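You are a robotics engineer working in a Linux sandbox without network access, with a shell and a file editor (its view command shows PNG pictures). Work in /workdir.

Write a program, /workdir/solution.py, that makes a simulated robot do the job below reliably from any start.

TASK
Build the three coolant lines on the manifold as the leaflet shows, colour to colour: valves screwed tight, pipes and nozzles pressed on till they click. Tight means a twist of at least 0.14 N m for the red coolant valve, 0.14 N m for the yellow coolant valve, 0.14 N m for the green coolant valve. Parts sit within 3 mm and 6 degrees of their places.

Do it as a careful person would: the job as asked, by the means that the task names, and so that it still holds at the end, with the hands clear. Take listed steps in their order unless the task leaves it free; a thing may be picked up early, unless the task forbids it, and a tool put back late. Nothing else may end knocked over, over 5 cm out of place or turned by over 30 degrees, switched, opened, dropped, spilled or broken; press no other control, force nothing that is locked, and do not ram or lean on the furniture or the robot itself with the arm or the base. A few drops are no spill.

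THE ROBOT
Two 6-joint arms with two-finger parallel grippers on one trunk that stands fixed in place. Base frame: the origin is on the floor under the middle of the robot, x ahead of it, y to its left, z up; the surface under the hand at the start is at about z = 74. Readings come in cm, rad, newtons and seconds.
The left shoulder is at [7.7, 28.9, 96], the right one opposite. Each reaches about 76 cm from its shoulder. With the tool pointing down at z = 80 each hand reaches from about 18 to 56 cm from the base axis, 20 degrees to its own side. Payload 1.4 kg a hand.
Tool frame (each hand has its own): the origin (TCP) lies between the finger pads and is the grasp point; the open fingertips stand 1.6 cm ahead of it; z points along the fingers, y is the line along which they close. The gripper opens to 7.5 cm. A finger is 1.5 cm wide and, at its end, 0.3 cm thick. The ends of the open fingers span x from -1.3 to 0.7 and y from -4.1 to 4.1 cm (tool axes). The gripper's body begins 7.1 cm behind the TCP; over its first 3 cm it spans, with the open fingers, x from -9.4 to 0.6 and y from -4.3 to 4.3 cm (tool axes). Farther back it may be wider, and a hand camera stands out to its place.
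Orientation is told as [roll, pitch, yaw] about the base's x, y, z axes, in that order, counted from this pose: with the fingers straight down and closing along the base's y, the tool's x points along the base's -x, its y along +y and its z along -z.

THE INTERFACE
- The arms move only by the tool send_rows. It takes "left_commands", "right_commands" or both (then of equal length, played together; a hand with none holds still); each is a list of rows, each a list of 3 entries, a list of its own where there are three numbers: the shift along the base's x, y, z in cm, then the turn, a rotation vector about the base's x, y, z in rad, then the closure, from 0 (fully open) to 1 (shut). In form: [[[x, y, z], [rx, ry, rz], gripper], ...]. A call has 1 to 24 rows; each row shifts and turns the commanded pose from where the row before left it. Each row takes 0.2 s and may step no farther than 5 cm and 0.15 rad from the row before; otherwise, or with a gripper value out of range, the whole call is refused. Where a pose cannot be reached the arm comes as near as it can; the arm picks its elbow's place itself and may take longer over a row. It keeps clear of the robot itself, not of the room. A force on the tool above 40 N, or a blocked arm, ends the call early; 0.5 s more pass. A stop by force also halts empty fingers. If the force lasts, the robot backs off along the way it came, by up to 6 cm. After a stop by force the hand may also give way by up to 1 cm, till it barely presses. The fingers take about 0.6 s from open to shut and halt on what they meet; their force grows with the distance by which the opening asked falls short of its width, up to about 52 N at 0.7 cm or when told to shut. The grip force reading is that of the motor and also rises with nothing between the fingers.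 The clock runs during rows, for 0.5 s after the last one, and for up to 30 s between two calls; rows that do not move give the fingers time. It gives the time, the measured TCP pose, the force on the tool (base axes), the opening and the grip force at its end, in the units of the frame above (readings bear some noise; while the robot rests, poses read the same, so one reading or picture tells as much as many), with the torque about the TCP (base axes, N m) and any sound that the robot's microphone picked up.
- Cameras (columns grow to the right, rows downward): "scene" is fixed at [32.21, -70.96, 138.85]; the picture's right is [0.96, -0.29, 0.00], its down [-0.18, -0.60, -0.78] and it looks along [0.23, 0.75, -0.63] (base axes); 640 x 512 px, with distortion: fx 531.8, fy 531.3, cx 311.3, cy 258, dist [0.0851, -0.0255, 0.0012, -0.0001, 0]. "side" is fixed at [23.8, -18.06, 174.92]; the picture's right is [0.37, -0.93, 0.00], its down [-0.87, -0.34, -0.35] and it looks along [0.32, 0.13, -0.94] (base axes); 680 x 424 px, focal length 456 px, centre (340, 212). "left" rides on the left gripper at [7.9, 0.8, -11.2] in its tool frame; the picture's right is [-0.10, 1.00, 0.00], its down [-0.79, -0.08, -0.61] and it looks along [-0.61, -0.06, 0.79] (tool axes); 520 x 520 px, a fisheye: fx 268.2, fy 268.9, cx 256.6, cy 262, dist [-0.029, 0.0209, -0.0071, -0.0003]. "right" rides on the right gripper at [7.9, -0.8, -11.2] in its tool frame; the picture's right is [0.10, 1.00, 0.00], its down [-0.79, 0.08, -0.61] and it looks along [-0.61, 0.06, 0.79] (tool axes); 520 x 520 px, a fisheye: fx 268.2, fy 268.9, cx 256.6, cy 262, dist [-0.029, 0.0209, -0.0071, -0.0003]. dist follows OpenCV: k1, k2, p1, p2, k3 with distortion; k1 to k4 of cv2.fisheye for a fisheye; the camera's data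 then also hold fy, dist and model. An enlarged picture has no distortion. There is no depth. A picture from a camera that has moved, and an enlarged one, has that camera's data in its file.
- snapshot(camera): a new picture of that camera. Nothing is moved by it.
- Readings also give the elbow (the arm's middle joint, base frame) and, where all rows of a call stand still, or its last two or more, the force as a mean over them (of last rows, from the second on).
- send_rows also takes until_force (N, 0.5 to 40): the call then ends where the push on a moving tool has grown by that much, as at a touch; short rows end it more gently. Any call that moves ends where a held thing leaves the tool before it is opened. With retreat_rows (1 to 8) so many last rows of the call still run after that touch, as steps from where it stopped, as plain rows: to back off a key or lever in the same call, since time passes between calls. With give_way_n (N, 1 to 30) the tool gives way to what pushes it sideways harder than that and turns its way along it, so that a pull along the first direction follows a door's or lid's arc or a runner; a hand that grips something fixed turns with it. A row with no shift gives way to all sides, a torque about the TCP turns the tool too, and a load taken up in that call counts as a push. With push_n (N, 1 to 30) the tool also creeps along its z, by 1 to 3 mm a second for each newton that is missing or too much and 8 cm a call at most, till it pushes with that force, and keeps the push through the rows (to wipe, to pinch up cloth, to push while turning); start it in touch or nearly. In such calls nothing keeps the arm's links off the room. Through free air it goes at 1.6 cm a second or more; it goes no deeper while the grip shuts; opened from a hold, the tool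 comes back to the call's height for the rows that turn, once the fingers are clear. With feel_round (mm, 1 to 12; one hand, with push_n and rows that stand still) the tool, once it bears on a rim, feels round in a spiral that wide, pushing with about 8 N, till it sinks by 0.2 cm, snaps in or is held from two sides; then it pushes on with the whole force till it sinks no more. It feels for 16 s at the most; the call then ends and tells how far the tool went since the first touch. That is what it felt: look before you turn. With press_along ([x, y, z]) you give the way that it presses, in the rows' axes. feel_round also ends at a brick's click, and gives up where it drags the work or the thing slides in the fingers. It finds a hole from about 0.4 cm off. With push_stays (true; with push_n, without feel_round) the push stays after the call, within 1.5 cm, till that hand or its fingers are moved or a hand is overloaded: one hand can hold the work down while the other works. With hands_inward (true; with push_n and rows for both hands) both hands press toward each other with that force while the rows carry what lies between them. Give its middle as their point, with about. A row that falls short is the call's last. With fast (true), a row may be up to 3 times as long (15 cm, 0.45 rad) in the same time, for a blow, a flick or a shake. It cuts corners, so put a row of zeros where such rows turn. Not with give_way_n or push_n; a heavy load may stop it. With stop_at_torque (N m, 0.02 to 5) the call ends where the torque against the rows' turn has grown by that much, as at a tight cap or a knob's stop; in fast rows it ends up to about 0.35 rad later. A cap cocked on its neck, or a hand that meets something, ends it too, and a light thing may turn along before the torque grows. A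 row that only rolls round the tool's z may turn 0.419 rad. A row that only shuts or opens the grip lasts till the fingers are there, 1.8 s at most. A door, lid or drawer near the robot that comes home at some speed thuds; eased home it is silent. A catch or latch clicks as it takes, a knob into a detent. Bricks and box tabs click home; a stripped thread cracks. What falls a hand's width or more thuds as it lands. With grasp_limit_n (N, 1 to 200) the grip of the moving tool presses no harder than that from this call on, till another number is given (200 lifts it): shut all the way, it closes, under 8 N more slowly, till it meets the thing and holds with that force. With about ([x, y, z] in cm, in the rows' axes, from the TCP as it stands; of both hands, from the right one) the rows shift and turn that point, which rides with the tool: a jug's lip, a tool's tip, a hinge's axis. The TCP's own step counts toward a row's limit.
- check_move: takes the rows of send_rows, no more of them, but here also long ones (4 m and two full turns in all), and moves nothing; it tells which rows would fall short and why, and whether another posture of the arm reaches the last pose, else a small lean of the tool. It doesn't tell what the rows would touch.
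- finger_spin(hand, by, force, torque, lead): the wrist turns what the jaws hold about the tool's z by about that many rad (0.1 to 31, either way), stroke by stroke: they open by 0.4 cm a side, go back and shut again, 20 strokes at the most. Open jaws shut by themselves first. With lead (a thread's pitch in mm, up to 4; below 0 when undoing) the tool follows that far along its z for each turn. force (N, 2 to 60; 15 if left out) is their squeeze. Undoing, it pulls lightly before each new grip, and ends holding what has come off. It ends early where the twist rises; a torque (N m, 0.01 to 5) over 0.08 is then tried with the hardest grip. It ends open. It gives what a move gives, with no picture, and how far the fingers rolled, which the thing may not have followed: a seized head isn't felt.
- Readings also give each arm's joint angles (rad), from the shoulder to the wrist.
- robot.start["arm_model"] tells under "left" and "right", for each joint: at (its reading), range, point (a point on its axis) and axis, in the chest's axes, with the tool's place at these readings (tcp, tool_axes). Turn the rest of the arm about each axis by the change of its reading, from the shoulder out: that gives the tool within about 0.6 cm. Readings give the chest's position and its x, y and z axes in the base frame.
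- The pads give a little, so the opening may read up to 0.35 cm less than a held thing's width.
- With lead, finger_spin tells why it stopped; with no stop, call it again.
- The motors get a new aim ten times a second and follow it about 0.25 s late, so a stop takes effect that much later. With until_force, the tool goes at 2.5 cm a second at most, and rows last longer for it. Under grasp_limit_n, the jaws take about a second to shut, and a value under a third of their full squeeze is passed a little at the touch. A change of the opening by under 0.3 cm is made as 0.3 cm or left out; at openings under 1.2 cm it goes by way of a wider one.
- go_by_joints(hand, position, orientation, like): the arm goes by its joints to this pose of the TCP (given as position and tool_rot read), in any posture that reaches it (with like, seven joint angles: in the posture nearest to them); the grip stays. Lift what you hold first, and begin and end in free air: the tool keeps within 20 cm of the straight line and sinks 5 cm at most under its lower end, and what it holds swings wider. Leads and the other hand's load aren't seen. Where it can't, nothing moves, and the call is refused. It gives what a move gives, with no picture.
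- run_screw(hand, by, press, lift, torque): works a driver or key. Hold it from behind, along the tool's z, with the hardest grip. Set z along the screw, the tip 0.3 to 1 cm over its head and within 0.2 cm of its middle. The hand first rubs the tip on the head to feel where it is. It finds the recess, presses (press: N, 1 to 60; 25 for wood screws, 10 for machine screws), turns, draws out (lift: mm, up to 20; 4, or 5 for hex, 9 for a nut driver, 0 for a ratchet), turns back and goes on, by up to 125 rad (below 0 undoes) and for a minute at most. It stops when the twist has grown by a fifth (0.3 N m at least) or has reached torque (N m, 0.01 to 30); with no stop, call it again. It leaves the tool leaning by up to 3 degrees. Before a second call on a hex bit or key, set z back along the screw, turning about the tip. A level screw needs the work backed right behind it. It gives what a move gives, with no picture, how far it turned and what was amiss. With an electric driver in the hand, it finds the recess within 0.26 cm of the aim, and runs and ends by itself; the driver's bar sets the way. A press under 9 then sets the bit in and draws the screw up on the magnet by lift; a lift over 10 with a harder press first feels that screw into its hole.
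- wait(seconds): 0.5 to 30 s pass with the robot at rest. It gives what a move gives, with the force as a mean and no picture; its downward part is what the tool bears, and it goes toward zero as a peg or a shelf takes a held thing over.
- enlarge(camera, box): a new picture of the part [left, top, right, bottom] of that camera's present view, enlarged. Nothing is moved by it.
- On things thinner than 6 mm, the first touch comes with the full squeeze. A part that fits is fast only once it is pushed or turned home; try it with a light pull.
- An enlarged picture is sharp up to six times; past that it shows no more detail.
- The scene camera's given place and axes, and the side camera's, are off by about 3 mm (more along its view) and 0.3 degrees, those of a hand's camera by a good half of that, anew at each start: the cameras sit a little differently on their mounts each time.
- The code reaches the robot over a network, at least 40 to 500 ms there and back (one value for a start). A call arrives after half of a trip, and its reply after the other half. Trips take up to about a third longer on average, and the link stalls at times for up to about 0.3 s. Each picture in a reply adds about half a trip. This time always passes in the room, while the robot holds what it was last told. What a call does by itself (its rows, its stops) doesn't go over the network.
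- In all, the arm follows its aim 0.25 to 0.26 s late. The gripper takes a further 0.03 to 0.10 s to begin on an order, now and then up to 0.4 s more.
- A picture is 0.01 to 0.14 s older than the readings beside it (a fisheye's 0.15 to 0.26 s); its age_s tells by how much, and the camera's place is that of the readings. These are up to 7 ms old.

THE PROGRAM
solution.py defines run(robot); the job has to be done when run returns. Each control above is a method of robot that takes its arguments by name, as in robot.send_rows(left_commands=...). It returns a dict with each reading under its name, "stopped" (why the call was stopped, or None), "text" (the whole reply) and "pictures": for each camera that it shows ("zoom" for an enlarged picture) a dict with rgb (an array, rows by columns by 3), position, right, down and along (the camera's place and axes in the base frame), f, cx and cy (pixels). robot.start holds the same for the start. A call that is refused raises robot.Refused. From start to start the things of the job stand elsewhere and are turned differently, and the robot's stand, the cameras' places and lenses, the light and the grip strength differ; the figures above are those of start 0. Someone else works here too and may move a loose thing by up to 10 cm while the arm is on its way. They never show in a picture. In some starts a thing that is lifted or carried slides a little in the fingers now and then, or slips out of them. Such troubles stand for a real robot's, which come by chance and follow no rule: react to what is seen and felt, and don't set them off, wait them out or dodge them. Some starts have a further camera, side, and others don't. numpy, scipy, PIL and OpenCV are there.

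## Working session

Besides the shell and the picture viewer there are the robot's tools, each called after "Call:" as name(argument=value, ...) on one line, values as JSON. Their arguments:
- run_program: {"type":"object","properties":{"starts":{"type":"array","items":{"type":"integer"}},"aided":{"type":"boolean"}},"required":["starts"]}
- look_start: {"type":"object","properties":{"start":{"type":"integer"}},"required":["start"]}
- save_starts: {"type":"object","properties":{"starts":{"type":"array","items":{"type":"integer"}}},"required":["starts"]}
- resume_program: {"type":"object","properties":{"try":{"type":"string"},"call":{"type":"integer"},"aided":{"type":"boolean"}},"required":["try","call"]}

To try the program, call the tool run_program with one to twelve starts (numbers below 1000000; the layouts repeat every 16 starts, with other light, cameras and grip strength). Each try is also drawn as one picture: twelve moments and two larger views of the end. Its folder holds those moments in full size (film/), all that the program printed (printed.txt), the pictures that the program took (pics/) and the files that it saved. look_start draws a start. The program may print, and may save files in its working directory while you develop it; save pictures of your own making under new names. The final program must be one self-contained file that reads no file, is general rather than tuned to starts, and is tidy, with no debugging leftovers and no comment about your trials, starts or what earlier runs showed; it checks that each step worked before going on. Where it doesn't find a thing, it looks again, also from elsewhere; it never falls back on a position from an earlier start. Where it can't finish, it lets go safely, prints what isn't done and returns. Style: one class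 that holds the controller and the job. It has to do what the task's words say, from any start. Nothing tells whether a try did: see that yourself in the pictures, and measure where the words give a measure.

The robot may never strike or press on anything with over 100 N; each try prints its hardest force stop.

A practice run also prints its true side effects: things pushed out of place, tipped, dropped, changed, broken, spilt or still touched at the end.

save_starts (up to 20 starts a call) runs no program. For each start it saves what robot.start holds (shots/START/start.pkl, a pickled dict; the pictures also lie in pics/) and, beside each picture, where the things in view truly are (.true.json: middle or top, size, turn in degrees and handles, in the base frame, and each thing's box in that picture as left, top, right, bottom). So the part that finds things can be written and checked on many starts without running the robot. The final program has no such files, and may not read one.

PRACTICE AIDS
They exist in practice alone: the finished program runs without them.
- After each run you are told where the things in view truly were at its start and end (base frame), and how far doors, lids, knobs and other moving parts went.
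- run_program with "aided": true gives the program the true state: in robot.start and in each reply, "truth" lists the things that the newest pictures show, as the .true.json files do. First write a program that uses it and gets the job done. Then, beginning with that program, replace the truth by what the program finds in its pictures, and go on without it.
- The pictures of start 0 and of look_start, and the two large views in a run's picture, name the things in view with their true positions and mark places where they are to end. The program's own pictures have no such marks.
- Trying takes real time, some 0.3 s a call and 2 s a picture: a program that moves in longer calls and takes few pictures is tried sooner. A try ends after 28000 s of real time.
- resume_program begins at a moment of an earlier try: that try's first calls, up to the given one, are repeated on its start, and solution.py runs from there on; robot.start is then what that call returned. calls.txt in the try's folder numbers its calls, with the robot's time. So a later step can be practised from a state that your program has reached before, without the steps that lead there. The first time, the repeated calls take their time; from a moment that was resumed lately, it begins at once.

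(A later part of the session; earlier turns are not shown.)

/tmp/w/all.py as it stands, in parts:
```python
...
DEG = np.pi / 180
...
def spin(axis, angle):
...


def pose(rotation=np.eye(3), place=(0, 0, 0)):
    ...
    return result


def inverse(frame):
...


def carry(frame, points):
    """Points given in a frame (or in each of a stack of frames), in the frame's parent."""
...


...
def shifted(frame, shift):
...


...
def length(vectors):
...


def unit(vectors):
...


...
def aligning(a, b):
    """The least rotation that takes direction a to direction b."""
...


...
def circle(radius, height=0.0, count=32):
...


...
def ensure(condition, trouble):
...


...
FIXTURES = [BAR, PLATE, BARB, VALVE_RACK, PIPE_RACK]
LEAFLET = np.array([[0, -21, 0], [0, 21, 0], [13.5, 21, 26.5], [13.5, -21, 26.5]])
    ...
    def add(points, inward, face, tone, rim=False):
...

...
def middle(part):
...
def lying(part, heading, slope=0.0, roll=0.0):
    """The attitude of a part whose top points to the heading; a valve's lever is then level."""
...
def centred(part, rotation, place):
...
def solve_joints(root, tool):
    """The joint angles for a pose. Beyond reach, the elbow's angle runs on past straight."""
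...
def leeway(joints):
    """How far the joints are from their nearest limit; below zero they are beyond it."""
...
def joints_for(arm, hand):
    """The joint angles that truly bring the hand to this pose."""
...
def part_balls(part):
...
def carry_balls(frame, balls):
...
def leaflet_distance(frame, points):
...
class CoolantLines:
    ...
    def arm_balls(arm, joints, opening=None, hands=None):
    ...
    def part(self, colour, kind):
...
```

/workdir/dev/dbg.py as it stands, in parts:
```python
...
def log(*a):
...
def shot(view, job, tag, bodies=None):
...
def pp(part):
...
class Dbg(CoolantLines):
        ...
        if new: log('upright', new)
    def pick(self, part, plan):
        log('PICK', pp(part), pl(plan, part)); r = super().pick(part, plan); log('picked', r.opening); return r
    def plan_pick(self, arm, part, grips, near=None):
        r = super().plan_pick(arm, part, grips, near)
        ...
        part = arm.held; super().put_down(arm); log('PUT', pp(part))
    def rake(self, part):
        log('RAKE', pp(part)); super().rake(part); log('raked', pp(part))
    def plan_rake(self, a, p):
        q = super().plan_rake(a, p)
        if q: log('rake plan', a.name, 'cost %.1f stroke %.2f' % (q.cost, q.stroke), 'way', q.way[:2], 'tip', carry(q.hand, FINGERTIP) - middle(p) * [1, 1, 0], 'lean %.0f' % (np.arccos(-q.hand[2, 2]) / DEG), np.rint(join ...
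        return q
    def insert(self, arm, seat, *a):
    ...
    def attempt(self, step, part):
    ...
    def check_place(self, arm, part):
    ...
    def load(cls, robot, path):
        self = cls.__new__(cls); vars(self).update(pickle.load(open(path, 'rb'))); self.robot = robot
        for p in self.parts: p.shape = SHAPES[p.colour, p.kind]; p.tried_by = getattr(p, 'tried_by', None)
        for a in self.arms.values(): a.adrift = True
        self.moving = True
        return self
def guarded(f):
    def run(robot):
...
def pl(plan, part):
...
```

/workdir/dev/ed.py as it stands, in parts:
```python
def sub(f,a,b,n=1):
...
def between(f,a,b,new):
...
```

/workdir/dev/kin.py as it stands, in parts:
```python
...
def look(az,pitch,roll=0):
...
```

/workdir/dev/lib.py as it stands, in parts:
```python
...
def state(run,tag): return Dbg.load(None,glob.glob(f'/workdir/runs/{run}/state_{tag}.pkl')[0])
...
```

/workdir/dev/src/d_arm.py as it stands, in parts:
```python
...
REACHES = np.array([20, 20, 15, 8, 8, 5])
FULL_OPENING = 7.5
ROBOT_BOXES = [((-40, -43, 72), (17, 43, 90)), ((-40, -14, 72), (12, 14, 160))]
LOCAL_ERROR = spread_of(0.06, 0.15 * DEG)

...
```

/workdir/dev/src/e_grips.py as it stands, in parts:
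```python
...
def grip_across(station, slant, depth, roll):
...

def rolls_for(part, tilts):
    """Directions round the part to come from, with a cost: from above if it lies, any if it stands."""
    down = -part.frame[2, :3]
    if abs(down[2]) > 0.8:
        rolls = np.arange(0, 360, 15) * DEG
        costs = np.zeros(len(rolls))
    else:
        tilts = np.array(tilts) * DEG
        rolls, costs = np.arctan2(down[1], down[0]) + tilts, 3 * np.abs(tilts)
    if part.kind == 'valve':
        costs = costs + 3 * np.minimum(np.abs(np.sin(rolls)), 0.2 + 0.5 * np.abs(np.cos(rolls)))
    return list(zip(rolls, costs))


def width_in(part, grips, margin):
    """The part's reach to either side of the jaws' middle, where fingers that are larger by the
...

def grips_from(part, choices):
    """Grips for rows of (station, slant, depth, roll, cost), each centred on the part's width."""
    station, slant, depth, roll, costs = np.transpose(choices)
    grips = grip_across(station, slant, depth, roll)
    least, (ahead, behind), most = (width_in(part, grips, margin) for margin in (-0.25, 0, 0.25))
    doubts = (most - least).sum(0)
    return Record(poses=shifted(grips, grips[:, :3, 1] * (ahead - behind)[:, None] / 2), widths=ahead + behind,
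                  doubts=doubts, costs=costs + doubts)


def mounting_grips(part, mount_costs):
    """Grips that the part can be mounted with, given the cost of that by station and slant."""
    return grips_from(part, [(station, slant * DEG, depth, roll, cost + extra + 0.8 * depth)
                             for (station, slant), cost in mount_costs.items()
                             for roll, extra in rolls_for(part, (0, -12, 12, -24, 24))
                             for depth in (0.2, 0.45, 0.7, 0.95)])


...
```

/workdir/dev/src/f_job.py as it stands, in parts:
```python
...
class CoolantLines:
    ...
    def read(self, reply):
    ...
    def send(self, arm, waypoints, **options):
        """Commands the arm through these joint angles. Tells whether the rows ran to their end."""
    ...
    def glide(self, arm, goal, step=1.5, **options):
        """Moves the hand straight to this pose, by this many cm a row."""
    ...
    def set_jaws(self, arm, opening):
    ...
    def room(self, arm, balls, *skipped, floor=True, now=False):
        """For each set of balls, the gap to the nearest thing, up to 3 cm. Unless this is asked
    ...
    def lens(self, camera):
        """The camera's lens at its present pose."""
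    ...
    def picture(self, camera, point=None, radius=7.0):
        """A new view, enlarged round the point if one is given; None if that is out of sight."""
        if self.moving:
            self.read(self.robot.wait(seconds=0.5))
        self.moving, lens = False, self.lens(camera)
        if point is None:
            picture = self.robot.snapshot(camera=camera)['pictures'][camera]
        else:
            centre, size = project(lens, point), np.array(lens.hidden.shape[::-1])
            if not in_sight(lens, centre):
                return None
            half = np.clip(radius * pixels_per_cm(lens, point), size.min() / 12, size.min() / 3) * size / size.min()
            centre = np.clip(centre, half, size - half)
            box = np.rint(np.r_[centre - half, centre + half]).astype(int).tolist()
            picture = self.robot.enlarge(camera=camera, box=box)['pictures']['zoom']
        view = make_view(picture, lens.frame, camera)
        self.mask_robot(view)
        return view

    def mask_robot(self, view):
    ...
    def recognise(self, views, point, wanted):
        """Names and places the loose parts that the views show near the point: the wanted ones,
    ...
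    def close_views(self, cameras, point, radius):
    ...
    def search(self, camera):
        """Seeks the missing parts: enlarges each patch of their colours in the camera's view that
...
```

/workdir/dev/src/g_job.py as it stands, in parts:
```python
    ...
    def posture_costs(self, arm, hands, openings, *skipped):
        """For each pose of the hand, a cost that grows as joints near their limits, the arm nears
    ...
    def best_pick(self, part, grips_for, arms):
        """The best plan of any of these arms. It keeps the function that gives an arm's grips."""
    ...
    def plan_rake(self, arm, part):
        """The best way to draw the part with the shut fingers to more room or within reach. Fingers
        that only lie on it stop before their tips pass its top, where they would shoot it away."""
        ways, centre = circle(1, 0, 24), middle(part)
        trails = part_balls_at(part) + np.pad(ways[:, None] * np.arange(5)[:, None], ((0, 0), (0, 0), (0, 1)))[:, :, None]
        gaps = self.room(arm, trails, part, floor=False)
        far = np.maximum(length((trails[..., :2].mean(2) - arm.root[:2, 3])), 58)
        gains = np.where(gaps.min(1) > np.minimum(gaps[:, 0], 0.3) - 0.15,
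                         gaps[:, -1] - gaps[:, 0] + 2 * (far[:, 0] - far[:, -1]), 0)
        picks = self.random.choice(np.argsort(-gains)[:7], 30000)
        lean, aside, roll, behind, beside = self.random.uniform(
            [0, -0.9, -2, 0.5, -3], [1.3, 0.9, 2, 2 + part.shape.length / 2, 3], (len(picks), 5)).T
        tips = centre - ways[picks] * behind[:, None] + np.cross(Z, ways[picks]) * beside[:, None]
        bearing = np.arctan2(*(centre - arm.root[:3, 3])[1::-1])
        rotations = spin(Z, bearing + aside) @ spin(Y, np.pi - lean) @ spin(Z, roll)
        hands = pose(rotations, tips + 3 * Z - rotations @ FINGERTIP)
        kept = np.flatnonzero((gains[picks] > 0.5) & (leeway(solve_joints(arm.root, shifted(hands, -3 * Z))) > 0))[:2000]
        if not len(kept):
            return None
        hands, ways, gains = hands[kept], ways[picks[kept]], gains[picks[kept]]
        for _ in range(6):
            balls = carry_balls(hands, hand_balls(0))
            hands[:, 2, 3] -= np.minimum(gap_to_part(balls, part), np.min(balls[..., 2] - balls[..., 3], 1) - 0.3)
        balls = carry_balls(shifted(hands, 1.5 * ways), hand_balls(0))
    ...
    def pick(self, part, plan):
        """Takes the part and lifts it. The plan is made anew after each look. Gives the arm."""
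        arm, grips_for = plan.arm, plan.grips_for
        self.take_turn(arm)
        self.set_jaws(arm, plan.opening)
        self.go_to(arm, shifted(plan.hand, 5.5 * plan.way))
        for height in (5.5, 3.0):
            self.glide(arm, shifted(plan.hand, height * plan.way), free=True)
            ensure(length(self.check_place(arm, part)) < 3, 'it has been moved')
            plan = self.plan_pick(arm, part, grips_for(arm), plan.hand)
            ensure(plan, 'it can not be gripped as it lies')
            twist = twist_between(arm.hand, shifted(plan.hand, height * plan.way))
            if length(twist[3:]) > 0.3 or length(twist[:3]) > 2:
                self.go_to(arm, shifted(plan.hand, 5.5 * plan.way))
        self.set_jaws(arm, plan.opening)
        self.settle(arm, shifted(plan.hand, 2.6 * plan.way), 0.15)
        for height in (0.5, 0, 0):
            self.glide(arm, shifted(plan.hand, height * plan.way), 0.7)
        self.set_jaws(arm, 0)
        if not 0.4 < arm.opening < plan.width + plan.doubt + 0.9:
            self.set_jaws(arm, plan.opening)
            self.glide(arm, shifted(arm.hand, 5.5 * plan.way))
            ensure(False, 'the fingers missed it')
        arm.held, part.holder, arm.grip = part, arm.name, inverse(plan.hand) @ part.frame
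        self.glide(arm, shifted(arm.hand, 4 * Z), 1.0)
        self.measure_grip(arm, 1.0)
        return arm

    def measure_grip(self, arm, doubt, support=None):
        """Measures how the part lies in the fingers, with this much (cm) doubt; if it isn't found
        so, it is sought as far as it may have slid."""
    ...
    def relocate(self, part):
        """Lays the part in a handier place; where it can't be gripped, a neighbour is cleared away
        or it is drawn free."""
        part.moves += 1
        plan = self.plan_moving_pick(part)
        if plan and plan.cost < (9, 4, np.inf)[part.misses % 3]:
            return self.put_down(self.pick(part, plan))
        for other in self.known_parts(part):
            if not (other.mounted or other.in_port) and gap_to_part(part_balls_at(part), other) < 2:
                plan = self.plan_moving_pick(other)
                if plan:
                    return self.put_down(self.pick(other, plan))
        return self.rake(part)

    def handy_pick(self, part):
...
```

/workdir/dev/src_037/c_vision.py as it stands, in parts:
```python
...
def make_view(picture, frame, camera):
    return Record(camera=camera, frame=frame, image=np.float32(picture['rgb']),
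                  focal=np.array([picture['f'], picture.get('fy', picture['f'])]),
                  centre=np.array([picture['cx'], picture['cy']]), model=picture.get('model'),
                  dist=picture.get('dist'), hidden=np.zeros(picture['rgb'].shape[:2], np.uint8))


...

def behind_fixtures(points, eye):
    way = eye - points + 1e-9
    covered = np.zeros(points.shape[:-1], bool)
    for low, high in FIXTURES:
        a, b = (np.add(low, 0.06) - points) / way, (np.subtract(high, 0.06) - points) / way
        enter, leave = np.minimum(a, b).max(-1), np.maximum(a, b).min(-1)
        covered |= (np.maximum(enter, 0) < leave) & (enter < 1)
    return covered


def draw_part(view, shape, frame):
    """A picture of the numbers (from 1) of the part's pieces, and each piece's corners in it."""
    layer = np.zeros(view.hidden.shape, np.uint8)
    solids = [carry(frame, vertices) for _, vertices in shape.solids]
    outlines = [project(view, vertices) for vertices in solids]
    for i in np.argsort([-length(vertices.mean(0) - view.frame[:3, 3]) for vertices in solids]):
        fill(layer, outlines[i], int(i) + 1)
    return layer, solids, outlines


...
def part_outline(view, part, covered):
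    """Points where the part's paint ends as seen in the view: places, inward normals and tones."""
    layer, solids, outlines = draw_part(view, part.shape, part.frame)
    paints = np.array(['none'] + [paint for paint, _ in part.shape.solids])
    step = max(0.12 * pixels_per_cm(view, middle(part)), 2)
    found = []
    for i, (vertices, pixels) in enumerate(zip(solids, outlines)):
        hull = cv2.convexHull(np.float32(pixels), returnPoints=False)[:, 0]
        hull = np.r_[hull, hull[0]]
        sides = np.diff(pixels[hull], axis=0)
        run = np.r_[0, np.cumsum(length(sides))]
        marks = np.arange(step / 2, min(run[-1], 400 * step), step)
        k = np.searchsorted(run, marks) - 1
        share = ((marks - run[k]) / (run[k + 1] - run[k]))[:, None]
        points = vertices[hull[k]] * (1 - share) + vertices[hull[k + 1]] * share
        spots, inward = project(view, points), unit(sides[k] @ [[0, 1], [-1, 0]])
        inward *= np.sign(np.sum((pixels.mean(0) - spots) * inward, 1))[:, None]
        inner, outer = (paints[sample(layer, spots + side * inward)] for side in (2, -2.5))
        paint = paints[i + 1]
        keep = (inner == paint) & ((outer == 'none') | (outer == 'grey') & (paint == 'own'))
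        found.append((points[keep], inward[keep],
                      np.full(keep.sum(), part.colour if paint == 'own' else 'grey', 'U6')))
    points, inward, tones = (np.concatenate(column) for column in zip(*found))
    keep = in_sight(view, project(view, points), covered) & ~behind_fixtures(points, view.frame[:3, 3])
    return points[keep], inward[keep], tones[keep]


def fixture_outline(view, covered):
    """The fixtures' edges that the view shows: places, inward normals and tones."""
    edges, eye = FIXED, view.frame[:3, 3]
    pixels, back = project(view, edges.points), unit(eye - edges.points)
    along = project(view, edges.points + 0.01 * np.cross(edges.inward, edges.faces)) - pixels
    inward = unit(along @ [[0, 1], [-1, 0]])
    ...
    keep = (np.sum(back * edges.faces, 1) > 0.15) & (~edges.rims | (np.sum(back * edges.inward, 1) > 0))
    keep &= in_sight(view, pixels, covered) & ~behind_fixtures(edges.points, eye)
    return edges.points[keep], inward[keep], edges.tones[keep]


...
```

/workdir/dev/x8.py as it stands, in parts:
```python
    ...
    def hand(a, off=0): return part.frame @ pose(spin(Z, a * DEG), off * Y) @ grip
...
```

```bash
cd /workdir/dev; cat > t22.py <<'E'
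from lib import *
job=state('043_start179','09'); p=job.part('green','valve'); p.frame=centred(p,lying(p,-130*DEG),np.array([28.3,28.1,1.2])); print(pp(p))
arm=job.arms['right']
c=middle(p); rng=np.random.default_rng(0)
N=40000
az,lean,roll,depth,off,up=rng.uniform([-20,30,-40,0,-1,0],[70,85,40,1.2,2.2,0.6],(N,6)).T
R=spin(Z,az*DEG)@spin(Y,np.pi-lean*DEG)@spin(Z,roll*DEG)
H=pose(R,c+off[:,None]*p.frame[:3,2]-depth[:,None]*R[:,:,2]+up[:,None]*Z)
q=solve_joints(arm.root,H); ok=leeway(q)>-0.05; print(ok.sum())
H,az,lean,roll,depth,off,up=[v[ok] for v in (H,az,lean,roll,depth,off,up)]
q=joints_for(arm,H); b=job.arm_balls(arm,q,np.full(len(q),4.5),H)
floor=(b[...,2]-b[...,3]).min(1)
lf=(leaflet_distance(job.leaflet,b[...,:3])-b[...,3]); which=lf.argmin(1); lf=lf.min(1)
m=np.minimum(np.minimum(floor,lf),leeway(q)*5)
for i in np.argsort(-m)[:25]: print('az %.0f lean %.0f roll %.0f depth %.1f off %.1f up %.1f | floor %.2f leaf %.2f (%d of %d) lee %.2f'%(az[i],lean[i],roll[i],depth[i],off[i],up[i],floor[i],lf[i],which[i],b.shape[1],leeway(q[i])),np.rint(q[i]/DEG))
print()
for i in np.argsort(-m-10*(off<1))[:12]: print('az %.0f lean %.0f roll %.0f depth %.1f off %.1f up %.1f | floor %.2f leaf %.2f (%d of %d) lee %.2f'%(az[i],lean[i],roll[i],depth[i],off[i],up[i],floor[i],lf[i],which[i],b.shape[1],leeway(q[i])),np.rint(q[i]/DEG))
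E
python3 t22.py
```

```text
green valve [28.3 28.1  1.2] head -130 slope 0 sc 0.92
23990
az 7 lean 52 roll 3 depth 1.1 off 0.8 up 0.4 | floor 0.73 leaf 0.52 (113 of 128) lee 0.10 [-1. 83. 30. 24. 28. 27.]
az 7 lean 53 roll -10 depth 1.1 off 1.3 up 0.4 | floor 0.52 leaf 0.38 (113 of 128) lee 0.14 [ 0. 82. 32. 22. 30. 15.]
az 4 lean 54 roll -4 depth 1.1 off 1.6 up 0.4 | floor 0.25 leaf 0.38 (113 of 128) lee 0.21 [ 1. 80. 36. 20. 33. 23.]
az 3 lean 54 roll -22 depth 1.0 off 2.0 up 0.6 | floor 0.24 leaf 0.59 (113 of 128) lee 0.09 [ 2. 84. 29. 24. 34.  7.]
az 16 lean 55 roll 1 depth 1.2 off -1.0 up 0.6 | floor 0.24 leaf 0.76 (126 of 128) lee 0.18 [-1. 82. 34. 14. 23. 17.]
az 17 lean 54 roll 8 depth 1.1 off -0.6 up 0.5 | floor 0.35 leaf 0.20 (118 of 128) lee 0.27 [-2. 79. 40. 12. 21. 23.]
az 5 lean 52 roll -3 depth 1.2 off 1.7 up 0.1 | floor 0.47 leaf 0.20 (113 of 128) lee 0.16 [ 0. 81. 33. 23. 31. 24.]
az 17 lean 54 roll 1 depth 0.8 off -0.9 up 0.5 | floor 0.31 leaf 0.55 (126 of 128) lee 0.04 [-2. 86. 26. 19. 22. 17.]
az 17 lean 54 roll -13 depth 1.2 off 0.0 up 0.1 | floor 0.19 leaf 0.18 (126 of 128) lee 0.24 [-1. 80. 38. 13. 22.  4.]
az 11 lean 49 roll -25 depth 1.1 off 1.7 up 0.5 | floor 0.17 leaf 0.15 (113 of 128) lee 0.03 [ 0. 84. 26. 28. 25. -2.]
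az 12 lean 50 roll -8 depth 0.9 off 0.9 up 0.5 | floor 0.47 leaf 0.21 (113 of 128) lee 0.03 [-1. 85. 26. 26. 24. 13.]
az 17 lean 52 roll -2 depth 0.7 off -0.1 up 0.0 | floor 0.13 leaf 0.20 (126 of 128) lee 0.10 [-2. 84. 30. 19. 20. 14.]
az 11 lean 54 roll 5 depth 0.9 off -0.1 up 0.4 | floor 0.13 leaf 0.78 (113 of 128) lee 0.17 [-1. 82. 34. 17. 27. 25.]
az 9 lean 52 roll -22 depth 1.2 off 1.8 up 0.5 | floor 0.30 leaf 0.13 (113 of 128) lee 0.23 [ 1. 80. 37. 19. 29.  2.]
az 7 lean 54 roll -6 depth 0.8 off 0.5 up 0.6 | floor 0.12 leaf 0.91 (113 of 128) lee 0.04 [ 0. 86. 26. 22. 31. 18.]
az 4 lean 50 roll -2 depth 0.7 off 2.0 up 0.5 | floor 0.54 leaf 0.11 (113 of 128) lee 0.04 [-0. 84. 26. 29. 31. 26.]
az 14 lean 51 roll -14 depth 1.2 off 0.3 up 0.2 | floor 0.22 leaf 0.49 (113 of 128) lee 0.02 [-1. 85. 25. 24. 23.  5.]
az 16 lean 50 roll -21 depth 0.8 off 1.0 up 0.5 | floor 0.10 leaf 0.15 (113 of 128) lee 0.12 [-1. 83. 31. 21. 22. -2.]
az 15 lean 52 roll 6 depth 0.9 off 0.1 up 0.4 | floor 0.49 leaf 0.10 (113 of 128) lee 0.22 [-2. 80. 37. 16. 22. 24.]
az 3 lean 50 roll -3 depth 1.0 off 2.2 up 0.1 | floor 0.33 leaf 0.09 (113 of 128) lee 0.03 [-0. 85. 26. 30. 31. 27.]
az 11 lean 55 roll 9 depth 1.1 off -0.2 up 0.5 | floor 0.09 leaf 0.24 (101 of 128) lee 0.26 [-1. 80. 39. 13. 26. 29.]
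az 13 lean 52 roll 5 depth 0.3 off 0.6 up 0.6 | floor 0.34 leaf 0.08 (113 of 128) lee 0.18 [-2. 81. 35. 18. 24. 24.]
az 2 lean 53 roll -11 depth 1.0 off 1.9 up 0.1 | floor 0.08 leaf 0.58 (113 of 128) lee 0.03 [ 1. 85. 26. 27. 34. 19.]
az 11 lean 54 roll 13 depth 1.2 off -0.6 up 0.4 | floor 0.44 leaf 0.07 (101 of 128) lee 0.17 [-1. 82. 34. 17. 26. 34.]
az 1 lean 53 roll 7 depth 1.0 off 1.1 up 0.4 | floor 0.43 leaf 0.14 (101 of 128) lee 0.01 [ 0. 86. 25. 28. 35. 37.]

az 7 lean 52 roll 3 depth 1.1 off 0.8 up 0.4 | floor 0.73 leaf 0.52 (113 of 128) lee 0.10 [-1. 83. 30. 24. 28. 27.]
az 16 lean 55 roll 1 depth 1.2 off -1.0 up 0.6 | floor 0.24 leaf 0.76 (126 of 128) lee 0.18 [-1. 82. 34. 14. 23. 17.]
az 17 lean 54 roll 8 depth 1.1 off -0.6 up 0.5 | floor 0.35 leaf 0.20 (118 of 128) lee 0.27 [-2. 79. 40. 12. 21. 23.]
az 17 lean 54 roll 1 depth 0.8 off -0.9 up 0.5 | floor 0.31 leaf 0.55 (126 of 128) lee 0.04 [-2. 86. 26. 19. 22. 17.]
az 17 lean 54 roll -13 depth 1.2 off 0.0 up 0.1 | floor 0.19 leaf 0.18 (126 of 128) lee 0.24 [-1. 80. 38. 13. 22.  4.]
az 12 lean 50 roll -8 depth 0.9 off 0.9 up 0.5 | floor 0.47 leaf 0.21 (113 of 128) lee 0.03 [-1. 85. 26. 26. 24. 13.]
az 17 lean 52 roll -2 depth 0.7 off -0.1 up 0.0 | floor 0.13 leaf 0.20 (126 of 128) lee 0.10 [-2. 84. 30. 19. 20. 14.]
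az 11 lean 54 roll 5 depth 0.9 off -0.1 up 0.4 | floor 0.13 leaf 0.78 (113 of 128) lee 0.17 [-1. 82. 34. 17. 27. 25.]
az 7 lean 54 roll -6 depth 0.8 off 0.5 up 0.6 | floor 0.12 leaf 0.91 (113 of 128) lee 0.04 [ 0. 86. 26. 22. 31. 18.]
az 14 lean 51 roll -14 depth 1.2 off 0.3 up 0.2 | floor 0.22 leaf 0.49 (113 of 128) lee 0.02 [-1. 85. 25. 24. 23.  5.]
az 16 lean 50 roll -21 depth 0.8 off 1.0 up 0.5 | floor 0.10 leaf 0.15 (113 of 128) lee 0.12 [-1. 83. 31. 21. 22. -2.]
az 15 lean 52 roll 6 depth 0.9 off 0.1 up 0.4 | floor 0.49 leaf 0.10 (113 of 128) lee 0.22 [-2. 80. 37. 16. 22. 24.]
```

```bash
cd /workdir/dev; cat ed.py; cat src/a_geo.py | sed -n 1,118p; cat x25.py; for d in ../runs/037_* ../runs/043_*; do echo $d $(grep -c RAKE $d/log.txt) $(grep -c TROUBLE $d/log.txt); done
```

```text
def sub(f,a,b,n=1):
    p='/workdir/dev/'+(f if '/' in f or f in('dbg.py',) else 'src/'+f); s=open(p).read()
    assert s.count(a)>=1,('missing',f,a[:60])
    assert n==0 or s.count(a)==n,('count',s.count(a),f,a[:60])
    open(p,'w').write(s.replace(a,b))
def between(f,a,b,new):
    p='/workdir/dev/src/'+f; s=open(p).read(); i=s.index(a); j=s.index(b,i+1) if b else len(s)
    open(p,'w').write(s[:i]+new+s[j:])
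"""Builds the three coolant lines on the manifold: valves first, then pipes, then nozzles.

Lengths are in cm. Poses are 4x4 matrices in the bench frame: its origin lies on the table under
the middle port, x points to the leaflet, y to the red port and z up. A part's own z runs from its
foot (thread or socket) to its top. A twist is a shift followed by a rotation vector.
"""
from contextlib import contextmanager, suppress
from functools import partial
from itertools import product
from types import SimpleNamespace as Record

import cv2
import numpy as np
from scipy.linalg import block_diag
from scipy.ndimage import distance_transform_edt, gaussian_filter1d
from scipy.spatial.distance import cdist
from scipy.spatial.transform import Rotation

X, Y, Z = np.eye(3)
DEG = np.pi / 180


# ---------------------------------------------------------------- poses

def turn(vector):
    vector = np.array(vector, float)
    return Rotation.from_rotvec(vector.reshape(-1, 3)).as_matrix().reshape(vector.shape + (3,))


def spin(axis, angle):
    return turn(np.multiply.outer(angle, axis))


def pose(rotation=np.eye(3), place=(0, 0, 0)):
    rotation, place = np.asarray(rotation), np.asarray(place)
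    result = np.zeros(np.broadcast_shapes(rotation.shape[:-2], place.shape[:-1]) + (4, 4))
    result[..., :3, :3], result[..., :3, 3], result[..., 3, 3] = rotation, place, 1
    return result


def inverse(frame):
    return np.linalg.inv(frame)


def carry(frame, points):
    """Points given in a frame (or in each of a stack of frames), in the frame's parent."""
    points = np.asarray(points, float)
    shift = frame[..., :3, 3] if points.ndim == 1 else frame[..., None, :3, 3]
    return points @ np.swapaxes(frame[..., :3, :3], -1, -2) + shift


def moved(frame, twist, pivot=None):
    """The frame turned about the pivot (its own origin if none is given) and shifted."""
    rotation, place = turn(twist[..., 3:]), frame[..., :3, 3]
    if pivot is not None:
        place = pivot + (rotation @ (place - pivot)[..., None])[..., 0]
    return pose(rotation @ frame[..., :3, :3], place + twist[..., :3])


def shifted(frame, shift):
    return pose(frame[..., :3, :3], frame[..., :3, 3] + shift)


def twist_between(start, end):
    rotation = Rotation.from_matrix(end[:3, :3] @ start[:3, :3].T)
    return np.r_[end[:3, 3] - start[:3, 3], rotation.as_rotvec()]


def length(vectors):
    return np.linalg.norm(vectors, axis=-1)


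def unit(vectors):
    return vectors / (length(vectors)[..., None] + 1e-12)


def angle_between(a, b):
    return np.arctan2(length(np.cross(a, b)), np.sum(a * b, -1))


def aligning(a, b):
    """The least rotation that takes direction a to direction b."""
    return turn(unit(np.cross(a, b)) * angle_between(a, b)[..., None])


def wrapped(angle):
    return (angle + np.pi) % (2 * np.pi) - np.pi


def circle(radius, height=0.0, count=32):
    angles = np.arange(count) * 2 * np.pi / count + np.pi / 2
    return np.c_[radius * np.cos(angles), radius * np.sin(angles), np.full(count, height)]


def corners(low, high):
    return np.array(list(product(*zip(low, high))), float)


def box_distance(points, low, high):
    beyond = np.maximum(np.subtract(low, points), points - high)
    return length(np.maximum(beyond, 0)) + np.minimum(beyond.max(-1), 0)


def among(thing, things):
    return int(any(thing is other for other in things))


def longest_run(flags):
    """The indices of the longest unbroken run of true flags round a circle."""
    twice = np.tile(flags, 2)
    runs = np.split(np.arange(len(twice)), np.flatnonzero(np.diff(twice)) + 1)
    return max((run for run in runs if twice[run[0]]), key=len, default=np.zeros(0, int))[:len(flags)] % len(flags)


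def ensure(condition, trouble):
    if not condition:
        raise RuntimeError(trouble)

class V(Dbg):
    def send(self, arm, aims, *a, **k):
        r = super().send(arm, aims, *a, **k)
        log('s', len(aims), 'aim', np.rint(arm.aim / DEG), 'lead', (arm.aim - arm.motors) / DEG, 'F', arm.load[:3], 'hand', arm.hand[:3, 3], 'open', arm.opening)
        return r
    def set_jaws(self, arm, opening):
        super().set_jaws(arm, opening)
        if opening == 0:
            for c in [arm.name] + self.fixed_cameras:
                v = self.picture(c, arm.hand[:3, 3], 8 if c == arm.name else 25)
                if v: shot(v, self, 'shut')
    def settle(self, arm, goal, *a, **k):
        r = super().settle(arm, goal, *a, **k)
        for c in self.fixed_cameras: shot(self.picture(c), self, 'settled')
        return r
@guarded
def run(robot):
    far = robot.start['time_s'] > 150
    job = V.load(robot, '/workdir/runs/030_start7/state_06.pkl' if far else '/workdir/runs/030_start13/state_01.pkl')
    job.attempt(job.relocate, job.part('red' if far else 'green', 'valve'))
../runs/037_start160 1 3
../runs/037_start161 2 0
../runs/037_start162 0 2
../runs/037_start163 6 10
../runs/037_start164 1 2
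../runs/037_start167 2 3
../runs/037_start168 1 0
../runs/037_start169 8 8
../runs/037_start170 1 3
../runs/037_start172 5 2
../runs/043_start165 1 8
../runs/043_start166 0 2
../runs/043_start171 3 4
../runs/043_start173 3 1
../runs/043_start174 0 0
../runs/043_start175 2 0
../runs/043_start177 1 3
../runs/043_start179 13 10
../runs/043_start183 3 17
../runs/043_start185 6 2
```

```bash
cd /workdir/dev; for d in ../runs/043_*; do echo == $d; grep -E "RAKE|raked|TROUBLE" $d/log.txt | cut -c1-110 | head -14; done
```

```text
== ../runs/043_start165
 152.7 RAKE yellow nozzle [ 6.37 -1.37  1.17] head -22 slope -10 sc 0.86
 194.8 raked yellow nozzle [6.5  1.43 1.01] head -21 slope -11 sc 0.86
1103.7 TROUBLE yellow valve RuntimeError('the hand does not get to it')
1413.7 TROUBLE red pipe RuntimeError('the hand does not get to it')
1576.8 TROUBLE red pipe RuntimeError('the hand does not get to it')
1608.7 TROUBLE red pipe RuntimeError('the hand does not get to it')
1641.0 TROUBLE red pipe RuntimeError('the hand does not get to it')
1674.0 TROUBLE red pipe RuntimeError('the hand does not get to it')
1707.5 TROUBLE red pipe RuntimeError('the hand does not get to it')
1742.5 TROUBLE green nozzle RuntimeError('it can not be mounted with this grip')
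== ../runs/043_start166
 274.7 TROUBLE red nozzle RuntimeError('it can not be gripped as it lies')
 415.0 TROUBLE red valve RuntimeError('it is no longer where it was seen')
== ../runs/043_start171
 267.7 TROUBLE red pipe RuntimeError('it can not be gripped as it lies')
 319.6 TROUBLE yellow valve RuntimeError('the fingers missed it')
 390.7 RAKE red pipe [ 18.66 -31.46   1.04] head 77 slope -1 sc 0.80
 426.7 raked red pipe [ 12.21 -30.85   1.13] head 90 slope -1 sc 0.84
 426.7 RAKE yellow valve [15.43  3.41  1.4 ] head -50 slope -3 sc 0.90
 472.0 raked yellow valve [11.74  0.13  1.13] head -49 slope 1 sc 0.92
 472.0 RAKE yellow valve [11.74  0.13  1.13] head -49 slope 1 sc 0.92
 514.4 raked yellow valve [ 9.23 -3.53  1.55] head -55 slope -1 sc 0.90
1890.1 TROUBLE green nozzle RuntimeError('the hand does not get to it')
1998.0 TROUBLE green nozzle RuntimeError('the hand does not get to it')
== ../runs/043_start173
 222.0 RAKE yellow valve [27.79 29.34  1.46] head 86 slope 0 sc 0.85
 251.9 raked yellow valve [24.53 28.6   1.49] head 88 slope 0 sc 0.84
 265.9 TROUBLE yellow valve RuntimeError('it can not be gripped as it lies')
 273.6 RAKE yellow valve [24.5  28.68  1.43] head 90 slope 1 sc 0.72
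 296.0 raked yellow valve [19.87 25.59  1.47] head 100 slope -0 sc 0.81
 296.0 RAKE yellow valve [19.87 25.59  1.47] head 100 slope -0 sc 0.81
 322.6 raked yellow valve [15.31 26.73  1.33] head 100 slope -1 sc 0.85
== ../runs/043_start174
== ../runs/043_start175
 302.5 RAKE red nozzle [ 7.25 20.65  0.84] head -102 slope -14 sc 0.89
 332.5 raked red nozzle [ 6.68 16.99  0.84] head -107 slope -13 sc 0.77
 332.5 RAKE red nozzle [ 6.68 16.99  0.84] head -107 slope -13 sc 0.77
 363.1 raked red nozzle [ 7.27 12.91  0.7 ] head -85 slope -15 sc 0.95
== ../runs/043_start177
 127.0 TROUBLE red nozzle RuntimeError('it can not be gripped as it lies')
 234.4 TROUBLE yellow valve RuntimeError('the fingers missed it')
 287.7 TROUBLE green nozzle RuntimeError('it slipped out of the fingers')
 342.6 RAKE red nozzle [-1.99 33.87  0.96] head 78 slope -14 sc 0.82
 382.3 raked red nozzle [-3.54 31.52  0.89] head 88 slope -14 sc 0.79
== ../runs/043_start179
 332.8 RAKE green valve [28.26 28.21  1.76] head -131 slope 5 sc 0.92
 360.4 raked green valve [28.3  28.01  0.92] head -128 slope 0 sc 0.79
 360.4 RAKE green valve [28.3  28.01  0.92] head -128 slope 0 sc 0.79
 389.0 raked green valve [27.7  27.74  1.29] head -159 slope -3 sc 0.67
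 402.1 TROUBLE green valve RuntimeError('it can not be gripped as it lies')
 412.9 RAKE green valve [28.02 27.92  1.16] head -160 slope -3 sc 0.75
 438.4 raked green valve [28.41 27.44  0.9 ] head -128 slope 3 sc 0.77
 438.4 RAKE green valve [28.41 27.44  0.9 ] head -128 slope 3 sc 0.77
 468.6 raked green valve [28.7  28.58  1.01] head -146 slope 1 sc 0.85
 468.6 RAKE green valve [28.7  28.58  1.01] head -146 slope 1 sc 0.85
 468.6 TROUBLE green valve RuntimeError('no hand can get at it')
 488.2 RAKE green valve [28.7  28.58  1.01] head -146 slope 1 sc 0.85
 488.2 TROUBLE green valve RuntimeError('no hand can get at it')
 760.6 RAKE green valve [28.7  28.58  1.01] head -146 slope 1 sc 0.85
== ../runs/043_start183
 237.0 TROUBLE yellow nozzle RuntimeError('it can not be gripped as it lies')
 279.8 RAKE yellow valve [28.97 31.11  1.34] head -103 slope 1 sc 0.89
 306.3 raked yellow valve [26.53 29.68  1.43] head -91 slope 1 sc 0.88
 306.3 RAKE yellow valve [26.53 29.68  1.43] head -91 slope 1 sc 0.88
 337.1 raked yellow valve [24.24 33.06  1.53] head -105 slope -4 sc 0.86
 381.6 RAKE yellow nozzle [18.03 33.91  0.97] head -77 slope -10 sc 0.95
 406.4 raked yellow nozzle [13.94 33.93  1.06] head -76 slope -11 sc 0.90
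 796.3 TROUBLE green valve RuntimeError('the hand does not get to it')
 919.1 TROUBLE yellow valve RuntimeError('the hand does not get to it')
 982.9 TROUBLE green valve RuntimeError('the hand does not get to it')
1357.4 TROUBLE green valve RuntimeError('the hand does not get to it')
1385.2 TROUBLE green valve RuntimeError('the hand does not get to it')
1413.3 TROUBLE green valve RuntimeError('the hand does not get to it')
1463.5 TROUBLE green valve RuntimeError('the hand does not get to it')
== ../runs/043_start185
 364.4 RAKE green nozzle [28.44 26.65  1.54] head -113 slope 5 sc 0.92
 390.8 raked green nozzle [26.45 24.96  1.72] head -97 slope 5 sc 0.89
 390.8 RAKE green nozzle [26.45 24.96  1.72] head -97 slope 5 sc 0.89
 411.5 raked green nozzle [26.2  28.13  1.67] head -110 slope 5 sc 0.93
 411.5 RAKE green nozzle [26.2  28.13  1.67] head -110 slope 5 sc 0.93
 430.5 raked green nozzle [26.68 29.86  1.89] head -125 slope 6 sc 0.71
 430.5 RAKE green nozzle [26.68 29.86  1.89] head -125 slope 6 sc 0.71
 450.1 raked green nozzle [23.86 29.82  1.76] head -127 slope 4 sc 0.93
 463.2 TROUBLE green nozzle RuntimeError('it can not be gripped as it lies')
 470.4 RAKE green nozzle [23.99 30.    1.44] head -127 slope 4 sc 0.93
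 490.1 raked green nozzle [21.07 27.51  1.62] head -113 slope 5 sc 0.90
 490.1 RAKE green nozzle [21.07 27.51  1.62] head -113 slope 5 sc 0.90
 511.5 raked green nozzle [18.15 28.61  1.51] head -117 slope 5 sc 0.95
1551.4 TROUBLE green nozzle RuntimeError('it slipped out of the fingers')
```

```bash
cd /workdir/dev; cp -r src src_046; cat > /tmp/e1.py <<'E'
import sys; sys.path.insert(0,'/workdir/dev')
from ed import *
# --- occlusion by the leaflet
sub('c_vision.py',"""dist=picture.get('dist'), hidden=np.zeros(picture['rgb'].shape[:2], np.uint8))""",
"""dist=picture.get('dist'), hidden=np.zeros(picture['rgb'].shape[:2], np.uint8), leaflet=None)""")
between('c_vision.py','def behind_fixtures','def draw_part','''def behind_box(points, eye, low, high):
    way = eye - points + 1e-9
    a, b = (np.add(low, 0.06) - points) / way, (np.subtract(high, 0.06) - points) / way
    enter, leave = np.minimum(a, b).max(-1), np.maximum(a, b).min(-1)
    return (np.maximum(enter, 0) < leave) & (enter < 1)


def behind_leaflet(view, points):
    if view.leaflet is None:
        return np.zeros(points.shape[:-1], bool)
    side = LEAFLET[3] - LEAFLET[0]
    board = inverse(view.leaflet @ pose(aligning(Z, unit(side)), LEAFLET[0]))
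    return behind_box(carry(board, points), carry(board, view.frame[:3, 3]),
                      (0, -0.3, 0), (0.5, 2 * LEAFLET[1, 1] + 0.3, length(side)))


def behind_things(view, points):
    return np.any([behind_leaflet(view, points)] + [behind_box(points, view.frame[:3, 3], *box) for box in FIXTURES], 0)


''')
sub('c_vision.py',"~behind_fixtures(points, view.frame[:3, 3])","~behind_things(view, points)")
sub('c_vision.py',"~behind_fixtures(edges.points, eye)","~behind_things(view, edges.points)")
sub('f_job.py',"""        view = make_view(picture, lens.frame, camera)
        self.mask_robot(view)
""","""        view = make_view(picture, lens.frame, camera)
        view.leaflet = self.leaflet
        self.mask_robot(view)
""")
# --- grips at any angle
between('e_grips.py','def grips_from','def mounting_grips','''def centred_grips(part, grips, costs):
    """These grips, each centred on the part's width. They cost more where that width is in doubt."""
    least, (ahead, behind), most = (width_in(part, grips, margin) for margin in (-0.25, 0, 0.25))
    doubts = (most - least).sum(0)
    return Record(poses=shifted(grips, grips[:, :3, 1] * (ahead - behind)[:, None] / 2), widths=ahead + behind,
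                  doubts=doubts, costs=costs + doubts)


def grips_from(part, choices):
    """Grips for rows of (station, slant, depth, roll, cost)."""
    station, slant, depth, roll, costs = np.transpose(choices)
    return centred_grips(part, grip_across(station, slant, depth, roll), costs)


''')
open('/workdir/dev/src/e_grips.py','a').write('''

def dragging_grips(part, arm, random):
    """Pinches at any angle to the part, with the jaws about level: good enough to drag it by."""
    aside, lean, roll, station, depth, rise = random.uniform(
        [-0.9, 0, -0.4, 0.7, 0.4, -0.1], [0.9, 1.05, 0.4, part.shape.length - 0.7, 1.15, 0.35], (40000, 6)).T
    rotations = leaning(arm, part, aside, lean, roll / np.maximum(lean, 0.25))
    hands = pose(rotations, carry(part.frame, np.outer(station, Z)) + np.outer(rise, Z) - depth[:, None] * rotations[..., 2])
    skews = np.abs(rotations[..., 1] @ part.frame[:3, 2])
    costs = depth + 3 * rise + 2 * np.abs(roll) + 2 * skews + 0.4 * np.abs(station - part.shape.length / 2)
    kept = np.flatnonzero(leeway(solve_joints(arm.root, hands)) > 0)[:8000]
    return centred_grips(part, inverse(part.frame) @ hands[kept], costs[kept])
''')
sub('e_grips.py','''def rolls_for(''','''def leaning(arm, part, aside, lean, roll):
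    """Attitudes of a hand that leans toward the part from the arm's shoulder, or from beside it."""
    bearing = np.arctan2(*(middle(part) - arm.root[:3, 3])[1::-1])
    return spin(Z, bearing + aside) @ spin(Y, np.pi - lean) @ spin(Z, roll)


def rolls_for(''')
between('g_job.py','    def plan_rake','        picks = self.random','''    def drawing_ways(self, arm, part, stroke):
        """Level directions, and what the part gains in room and nearness if drawn this far in each."""
        ways = circle(1, 0, 24)
        shifts = ways[:, None] * np.linspace(0, stroke, stroke + 1)[:, None]
        trails = carry_balls(shifted(part.frame, shifts), part_balls(part))
        gaps = self.room(arm, trails, part, floor=False)
        far = np.maximum(length(trails[..., :2].mean(2) - arm.root[:2, 3]), 58)
        return ways, np.where(gaps.min(1) > np.minimum(gaps[:, 0], 0.3) - 0.15,
                              gaps[:, -1] - gaps[:, 0] + 2 * (far[:, 0] - far[:, -1]), 0)

    def plan_drag(self, part):
        return self.best_pick(part, lambda arm: dragging_grips(part, arm, self.random),
                              [arm for arm in self.arms.values() if self.drawing_ways(arm, part, 4)[1].max() > 1])

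    def plan_rake(self, arm, part):
        """The best way to draw the part with the shut fingers to more room or within reach. Fingers
        that only lie on it stop before their tips pass its top, where they would shoot it away."""
        (ways, gains), centre = self.drawing_ways(arm, part, 4), middle(part)
''')
sub('g_job.py','''        bearing = np.arctan2(*(centre - arm.root[:3, 3])[1::-1])
        rotations = spin(Z, bearing + aside) @ spin(Y, np.pi - lean) @ spin(Z, roll)
''','''        rotations = leaning(arm, part, aside, lean, roll)
''')
sub('g_job.py','''    def pick(self, part, plan):
        """Takes the part and lifts it. The plan is made anew after each look. Gives the arm."""
''','''    def grasp(self, part, plan):
        """Shuts the fingers on the part. The plan is made anew after each look; gives the last."""
''')
sub('g_job.py','''            ensure(False, 'the fingers missed it')
        arm.held, part.holder, arm.grip = part, arm.name, inverse(plan.hand) @ part.frame
''','''            ensure(False, 'the fingers missed it')
        return plan

    def pick(self, part, plan):
        """Takes the part and lifts it. Gives the arm."""
        arm, plan = plan.arm, self.grasp(part, plan)
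        arm.held, part.holder, arm.grip = part, arm.name, inverse(plan.hand) @ part.frame
''')
sub('g_job.py','''    def rake(self, part):
''','''    def drag(self, part, plan):
        """Pinches the part and draws it over the table as far as that is of use."""
        arm, plan, options = plan.arm, self.grasp(part, plan), [(0, np.zeros(3))]
        for stroke in (2, 4, 6, 9):
            ways, gains = self.drawing_ways(arm, part, stroke)
            shifts = ways[:, None] * np.r_[1:stroke:1, stroke, stroke][:, None] + np.outer(np.r_[[0.3] * stroke, 5], Z)
            costs = self.posture_costs(arm, shifted(plan.hand, shifts.reshape(-1, 3)), plan.opening, part)
            costs = costs.reshape(len(ways), -1)
            gains = np.where((gains > 0) & (costs.max(1) < np.inf), gains + costs[:, 0] - costs[:, -2], 0)
            options.append((gains.max(), stroke * ways[gains.argmax()]))
        shift = max(options, key=lambda option: option[0])[1]
        self.glide(arm, shifted(plan.hand, shift + 0.3 * Z), 0.4)
        self.glide(arm, shifted(plan.hand, shift))
        self.set_jaws(arm, plan.opening)
        self.glide(arm, shifted(plan.hand, shift + 5 * Z), 1.0)
        part.frame = shifted(part.frame, shift)
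        self.check_place(arm, part)

    def rake(self, part):
''')
sub('g_job.py','''        return self.rake(part)
''','''        plan = part.moves % 3 and self.plan_drag(part)
        return self.drag(part, plan) if plan else self.rake(part)
''')
sub('dbg.py','''    def rake(self, part):''','''    def drag(self, part, plan):
        log('DRAG', pp(part), pl(plan, part)); super().drag(part, plan); log('dragged', pp(part))
    def rake(self, part):''')
E
python3 /tmp/e1.py; cat > t23.py <<'E'
from lib import *
import re
for run in ['043_start179','037_start163','043_start173','043_start183','043_start185','043_start171','043_start175','043_start177','043_start165','037_start169','037_start172','037_start164','037_start168']:
    L=open(f'/workdir/runs/{run}/log.txt').read().split('\n'); tag=None; done=set()
    for l in L:
        m=re.search(r'SAVED (\d+)',l)
        if m: tag=m[1]
        m=re.search(r'RAKE (\w+) (\w+) \[(.*?)\] head (\S+)',l)
        if m and (m[1],m[2]) not in done:
            done.add((m[1],m[2]))
            job=state(run,tag); job.foreseen=[]; p=job.part(m[1],m[2]); c=np.array(m[3].split(),float); c[2]=p.shape.height
            p.frame=centred(p,lying(p,float(m[4])*DEG),c)
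            t=time.time(); plan=job.plan_drag(p); print(run,tag,pp(p),'|',pl(plan,p),'%.1fs'%(time.time()-t))
E
python3 t23.py
```

```text
043_start179 09 green valve [28.26 28.21  1.2 ] head -131 slope 0 sc 0.92 | right cost 5.7 open 5.5 w 3.7 foot [-1.75  2.31  2.76] slant -37 lean 52 q [-1. 85. 28. 23. 27. 25.] 2.0s
037_start163 09 green valve [28.39 28.08  1.2 ] head -130 slope 0 sc 0.91 | right cost 6.4 open 5.3 w 3.5 foot [-1.08  1.27  2.63] slant -42 lean 54 q [-1. 85. 28. 18. 20.  1.] 2.5s
043_start173 09 yellow valve [27.79 29.34  1.2 ] head 86 slope 0 sc 0.85 | None 0.2s
043_start183 09 yellow valve [28.97 31.11  1.2 ] head -103 slope 0 sc 0.89 | None 0.2s
043_start183 10 yellow nozzle [18.03 33.91  1.1 ] head -77 slope -12 sc 0.95 | left cost 2.5 open 4.6 w 2.8 foot [0.46 0.35 0.09] slant 154 lean 52 q [ 6. 68. 58. 15. 42. 48.] 3.1s
043_start185 09 green nozzle [28.44 26.65  1.4 ] head -113 slope 5 sc 0.92 | None 0.2s
043_start171 10 red pipe [ 18.66 -31.46   1.2 ] head 77 slope 0 sc 0.80 | right cost 3.4 open 5.7 w 3.9 foot [ 2.28 -2.27 -2.02] slant 145 lean 52 q [-13.  71.  51.  18. -43. -40.] 3.4s
043_start171 11 yellow valve [15.43  3.41  1.2 ] head -50 slope 0 sc 0.90 | left cost 2.1 open 5.1 w 3.3 foot [ 1.86 -0.12 -1.05] slant 137 lean 48 q [-24.  75.  46.  13.  12.  17.] 6.9s
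043_start175 08 red nozzle [ 7.25 20.65  0.9 ] head -102 slope -14 sc 0.89 | left cost 4.4 open 7.3 w 5.5 foot [-0.44  1.92  0.6 ] slant -119 lean 16 q [-17.  67.  50.  46.  -3. -21.] 5.9s
043_start177 10 red nozzle [-1.99 33.87  0.9 ] head 78 slope -14 sc 0.82 | left cost 4.8 open 7.3 w 5.5 foot [ 0.16 -1.95  0.42] slant -176 lean 42 q [ -7.  30. 134. -29.  -2.  -3.] 4.2s
043_start165 03 yellow nozzle [ 6.37 -1.37  1.1 ] head -22 slope -12 sc 0.86 | right cost 3.1 open 5.0 w 3.2 foot [1.21 0.66 0.22] slant 124 lean 17 q [24. 68. 47. 46.  3.  5.] 7.9s
037_start169 09 green nozzle [28.35 26.64  1.4 ] head -112 slope 5 sc 0.92 | None 0.2s
037_start172 08 yellow valve [26.04 20.99  1.2 ] head -10 slope 0 sc 0.88 | None 0.2s
037_start172 10 green valve [12.64  9.54  1.2 ] head 42 slope 0 sc 0.92 | left cost 3.5 open 7.5 w 6.1 foot [ 0.45 -2.83  0.82] slant 130 lean 42 q [-24.  72.  48.  21.  10.   7.] 6.4s
037_start164 10 red valve [21.45 25.46  1.2 ] head -72 slope 0 sc 0.88 | left cost 3.2 open 5.6 w 3.8 foot [ 1.88  1.44 -1.36] slant 143 lean 52 q [-10.  79.  40.  10.  23.  15.] 2.2s
037_start168 09 green valve [25.38 23.99  1.2 ] head -102 slope 0 sc 0.91 | left cost 6.1 open 7.5 w 6.1 foot [0.63 2.85 1.24] slant 85 lean 54 q [-11.  85.  29.  12.   3.   7.] 0.5s
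```

```bash
cd /workdir/dev; cat > /tmp/e2.py <<'E'
import sys; sys.path.insert(0,'/workdir/dev')
from ed import *
sub('f_job.py','''    def set_jaws(self, arm, opening):
        arm.closure = float(np.clip(1 - opening / FULL_OPENING, 0, 1))
        self.send(arm, [arm.aim])
''','''    def set_jaws(self, arm, opening, force=FULL_GRIP):
        arm.closure = float(np.clip(1 - opening / FULL_OPENING, 0, 1))
        self.send(arm, [arm.aim], grasp_limit_n=force)
''')
sub('d_arm.py','FULL_OPENING = 7.5\n','FULL_OPENING = 7.5\nFULL_GRIP, LIGHT_GRIP = 200, 12\n')
sub('g_job.py','def grasp(self, part, plan):','def grasp(self, part, plan, force):')
sub('g_job.py','''        self.set_jaws(arm, 0)
        if not 0.4 <''','''        self.set_jaws(arm, 0, force)
        if not 0.4 <''')
sub('g_job.py','plan.arm, self.grasp(part, plan)\n','plan.arm, self.grasp(part, plan, FULL_GRIP)\n')
sub('g_job.py','self.grasp(part, plan), [(0','self.grasp(part, plan, LIGHT_GRIP), [(0')
sub('dbg.py','''    def set_jaws(self, arm, opening):
        super().set_jaws(arm, opening)''','''    def set_jaws(self, arm, opening, *a):
        super().set_jaws(arm, opening, *a)''')
sub('dbg.py',"        self.moving = True\n","        self.moving = True\n        for v in self.lenses.values(): v.leaflet = None\n")
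E
python3 /tmp/e2.py; cat > x34.py <<'E'
class V(Dbg):
    def set_jaws(self, arm, opening, *a):
        super().set_jaws(arm, opening, *a)
        if opening == 0 and a:
            for c in [arm.name] + self.fixed_cameras:
                v = self.picture(c, arm.hand[:3, 3], 8)
                if v: shot(v, self, 'shut')
@guarded
def run(robot):
    job = V.load(robot, '/workdir/runs/043_start179/state_09.pkl')
    p = job.part('green', 'valve')
    job.check = None
    job.recognise(job.close_views(job.fixed_cameras, middle(p), 10), middle(p), [p])
    for _ in range(3):
        if not p.handy: job.attempt(job.handy_pick, p)
E
./mk.sh x34.py
```

```text
(no output)
```

Call:
resume_program(try="043_start179", call=254)

```text
start 179: the program ran to its end; ended at 626 s after 250 calls; force stops 0; side effects: none; picture: runs/047_start179/film.png
truly, at the start (base frame, cm): red coolant valve middle [44.3, -27.6, 75.2], turned -139.0 degrees; short jointed pipe middle [2.7, -53.1, 75.2], turned -112.0 degrees; red needle nozzle middle [48.1, 2.9, 74.9], turned 111.0 degrees; yellow coolant valve middle [58.3, -23.6, 75.2], turned -40.0 degrees; long jointed pipe middle [21.3, -53.0, 81.1], turned -135.0 degrees; yellow wide nozzle middle [42.4, -8.3, 75.1], turned 145.0 degrees; green coolant valve middle [73.6, -37.7, 75.2], turned -85.0 degrees; medium jointed pipe middle [16.6, -57.6, 80.1], turned -135.0 degrees; green shower nozzle middle [35.3, -49.9, 75.4], turned -88.0 degrees; leaflet middle [52.1, -55.4, 87.3], turned -134.0 degrees
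truly, at the end (base frame, cm): red coolant valve middle [36.0, 2.7, 75.2], turned -45.0 degrees; short jointed pipe middle [2.7, -53.1, 75.2], turned -112.0 degrees; red needle nozzle middle [42.1, 13.8, 74.9], turned -154.0 degrees; yellow coolant valve middle [42.3, -15.8, 75.2], turned 31.0 degrees; long jointed pipe middle [21.3, -53.0, 81.1], turned -135.0 degrees; yellow wide nozzle middle [37.2, -7.1, 75.1], turned 132.0 degrees; green coolant valve middle [-8.2, -44.0, 75.1], turned 56.0 degrees; medium jointed pipe middle [16.6, -57.6, 80.1], turned -135.0 degrees; green shower nozzle middle [28.9, -12.0, 75.4], turned 158.0 degrees
solution.py:1870: RuntimeWarning: invalid value encountered in subtract
  gains = np.where((gains > 0) & (costs.max(1) < np.inf), gains + costs[:, 0] - costs[:, -2], 0)
The green valve: the fingers missed it.
The green valve: it slipped out of the fingers.
The green valve: the hand does not get to it.
```

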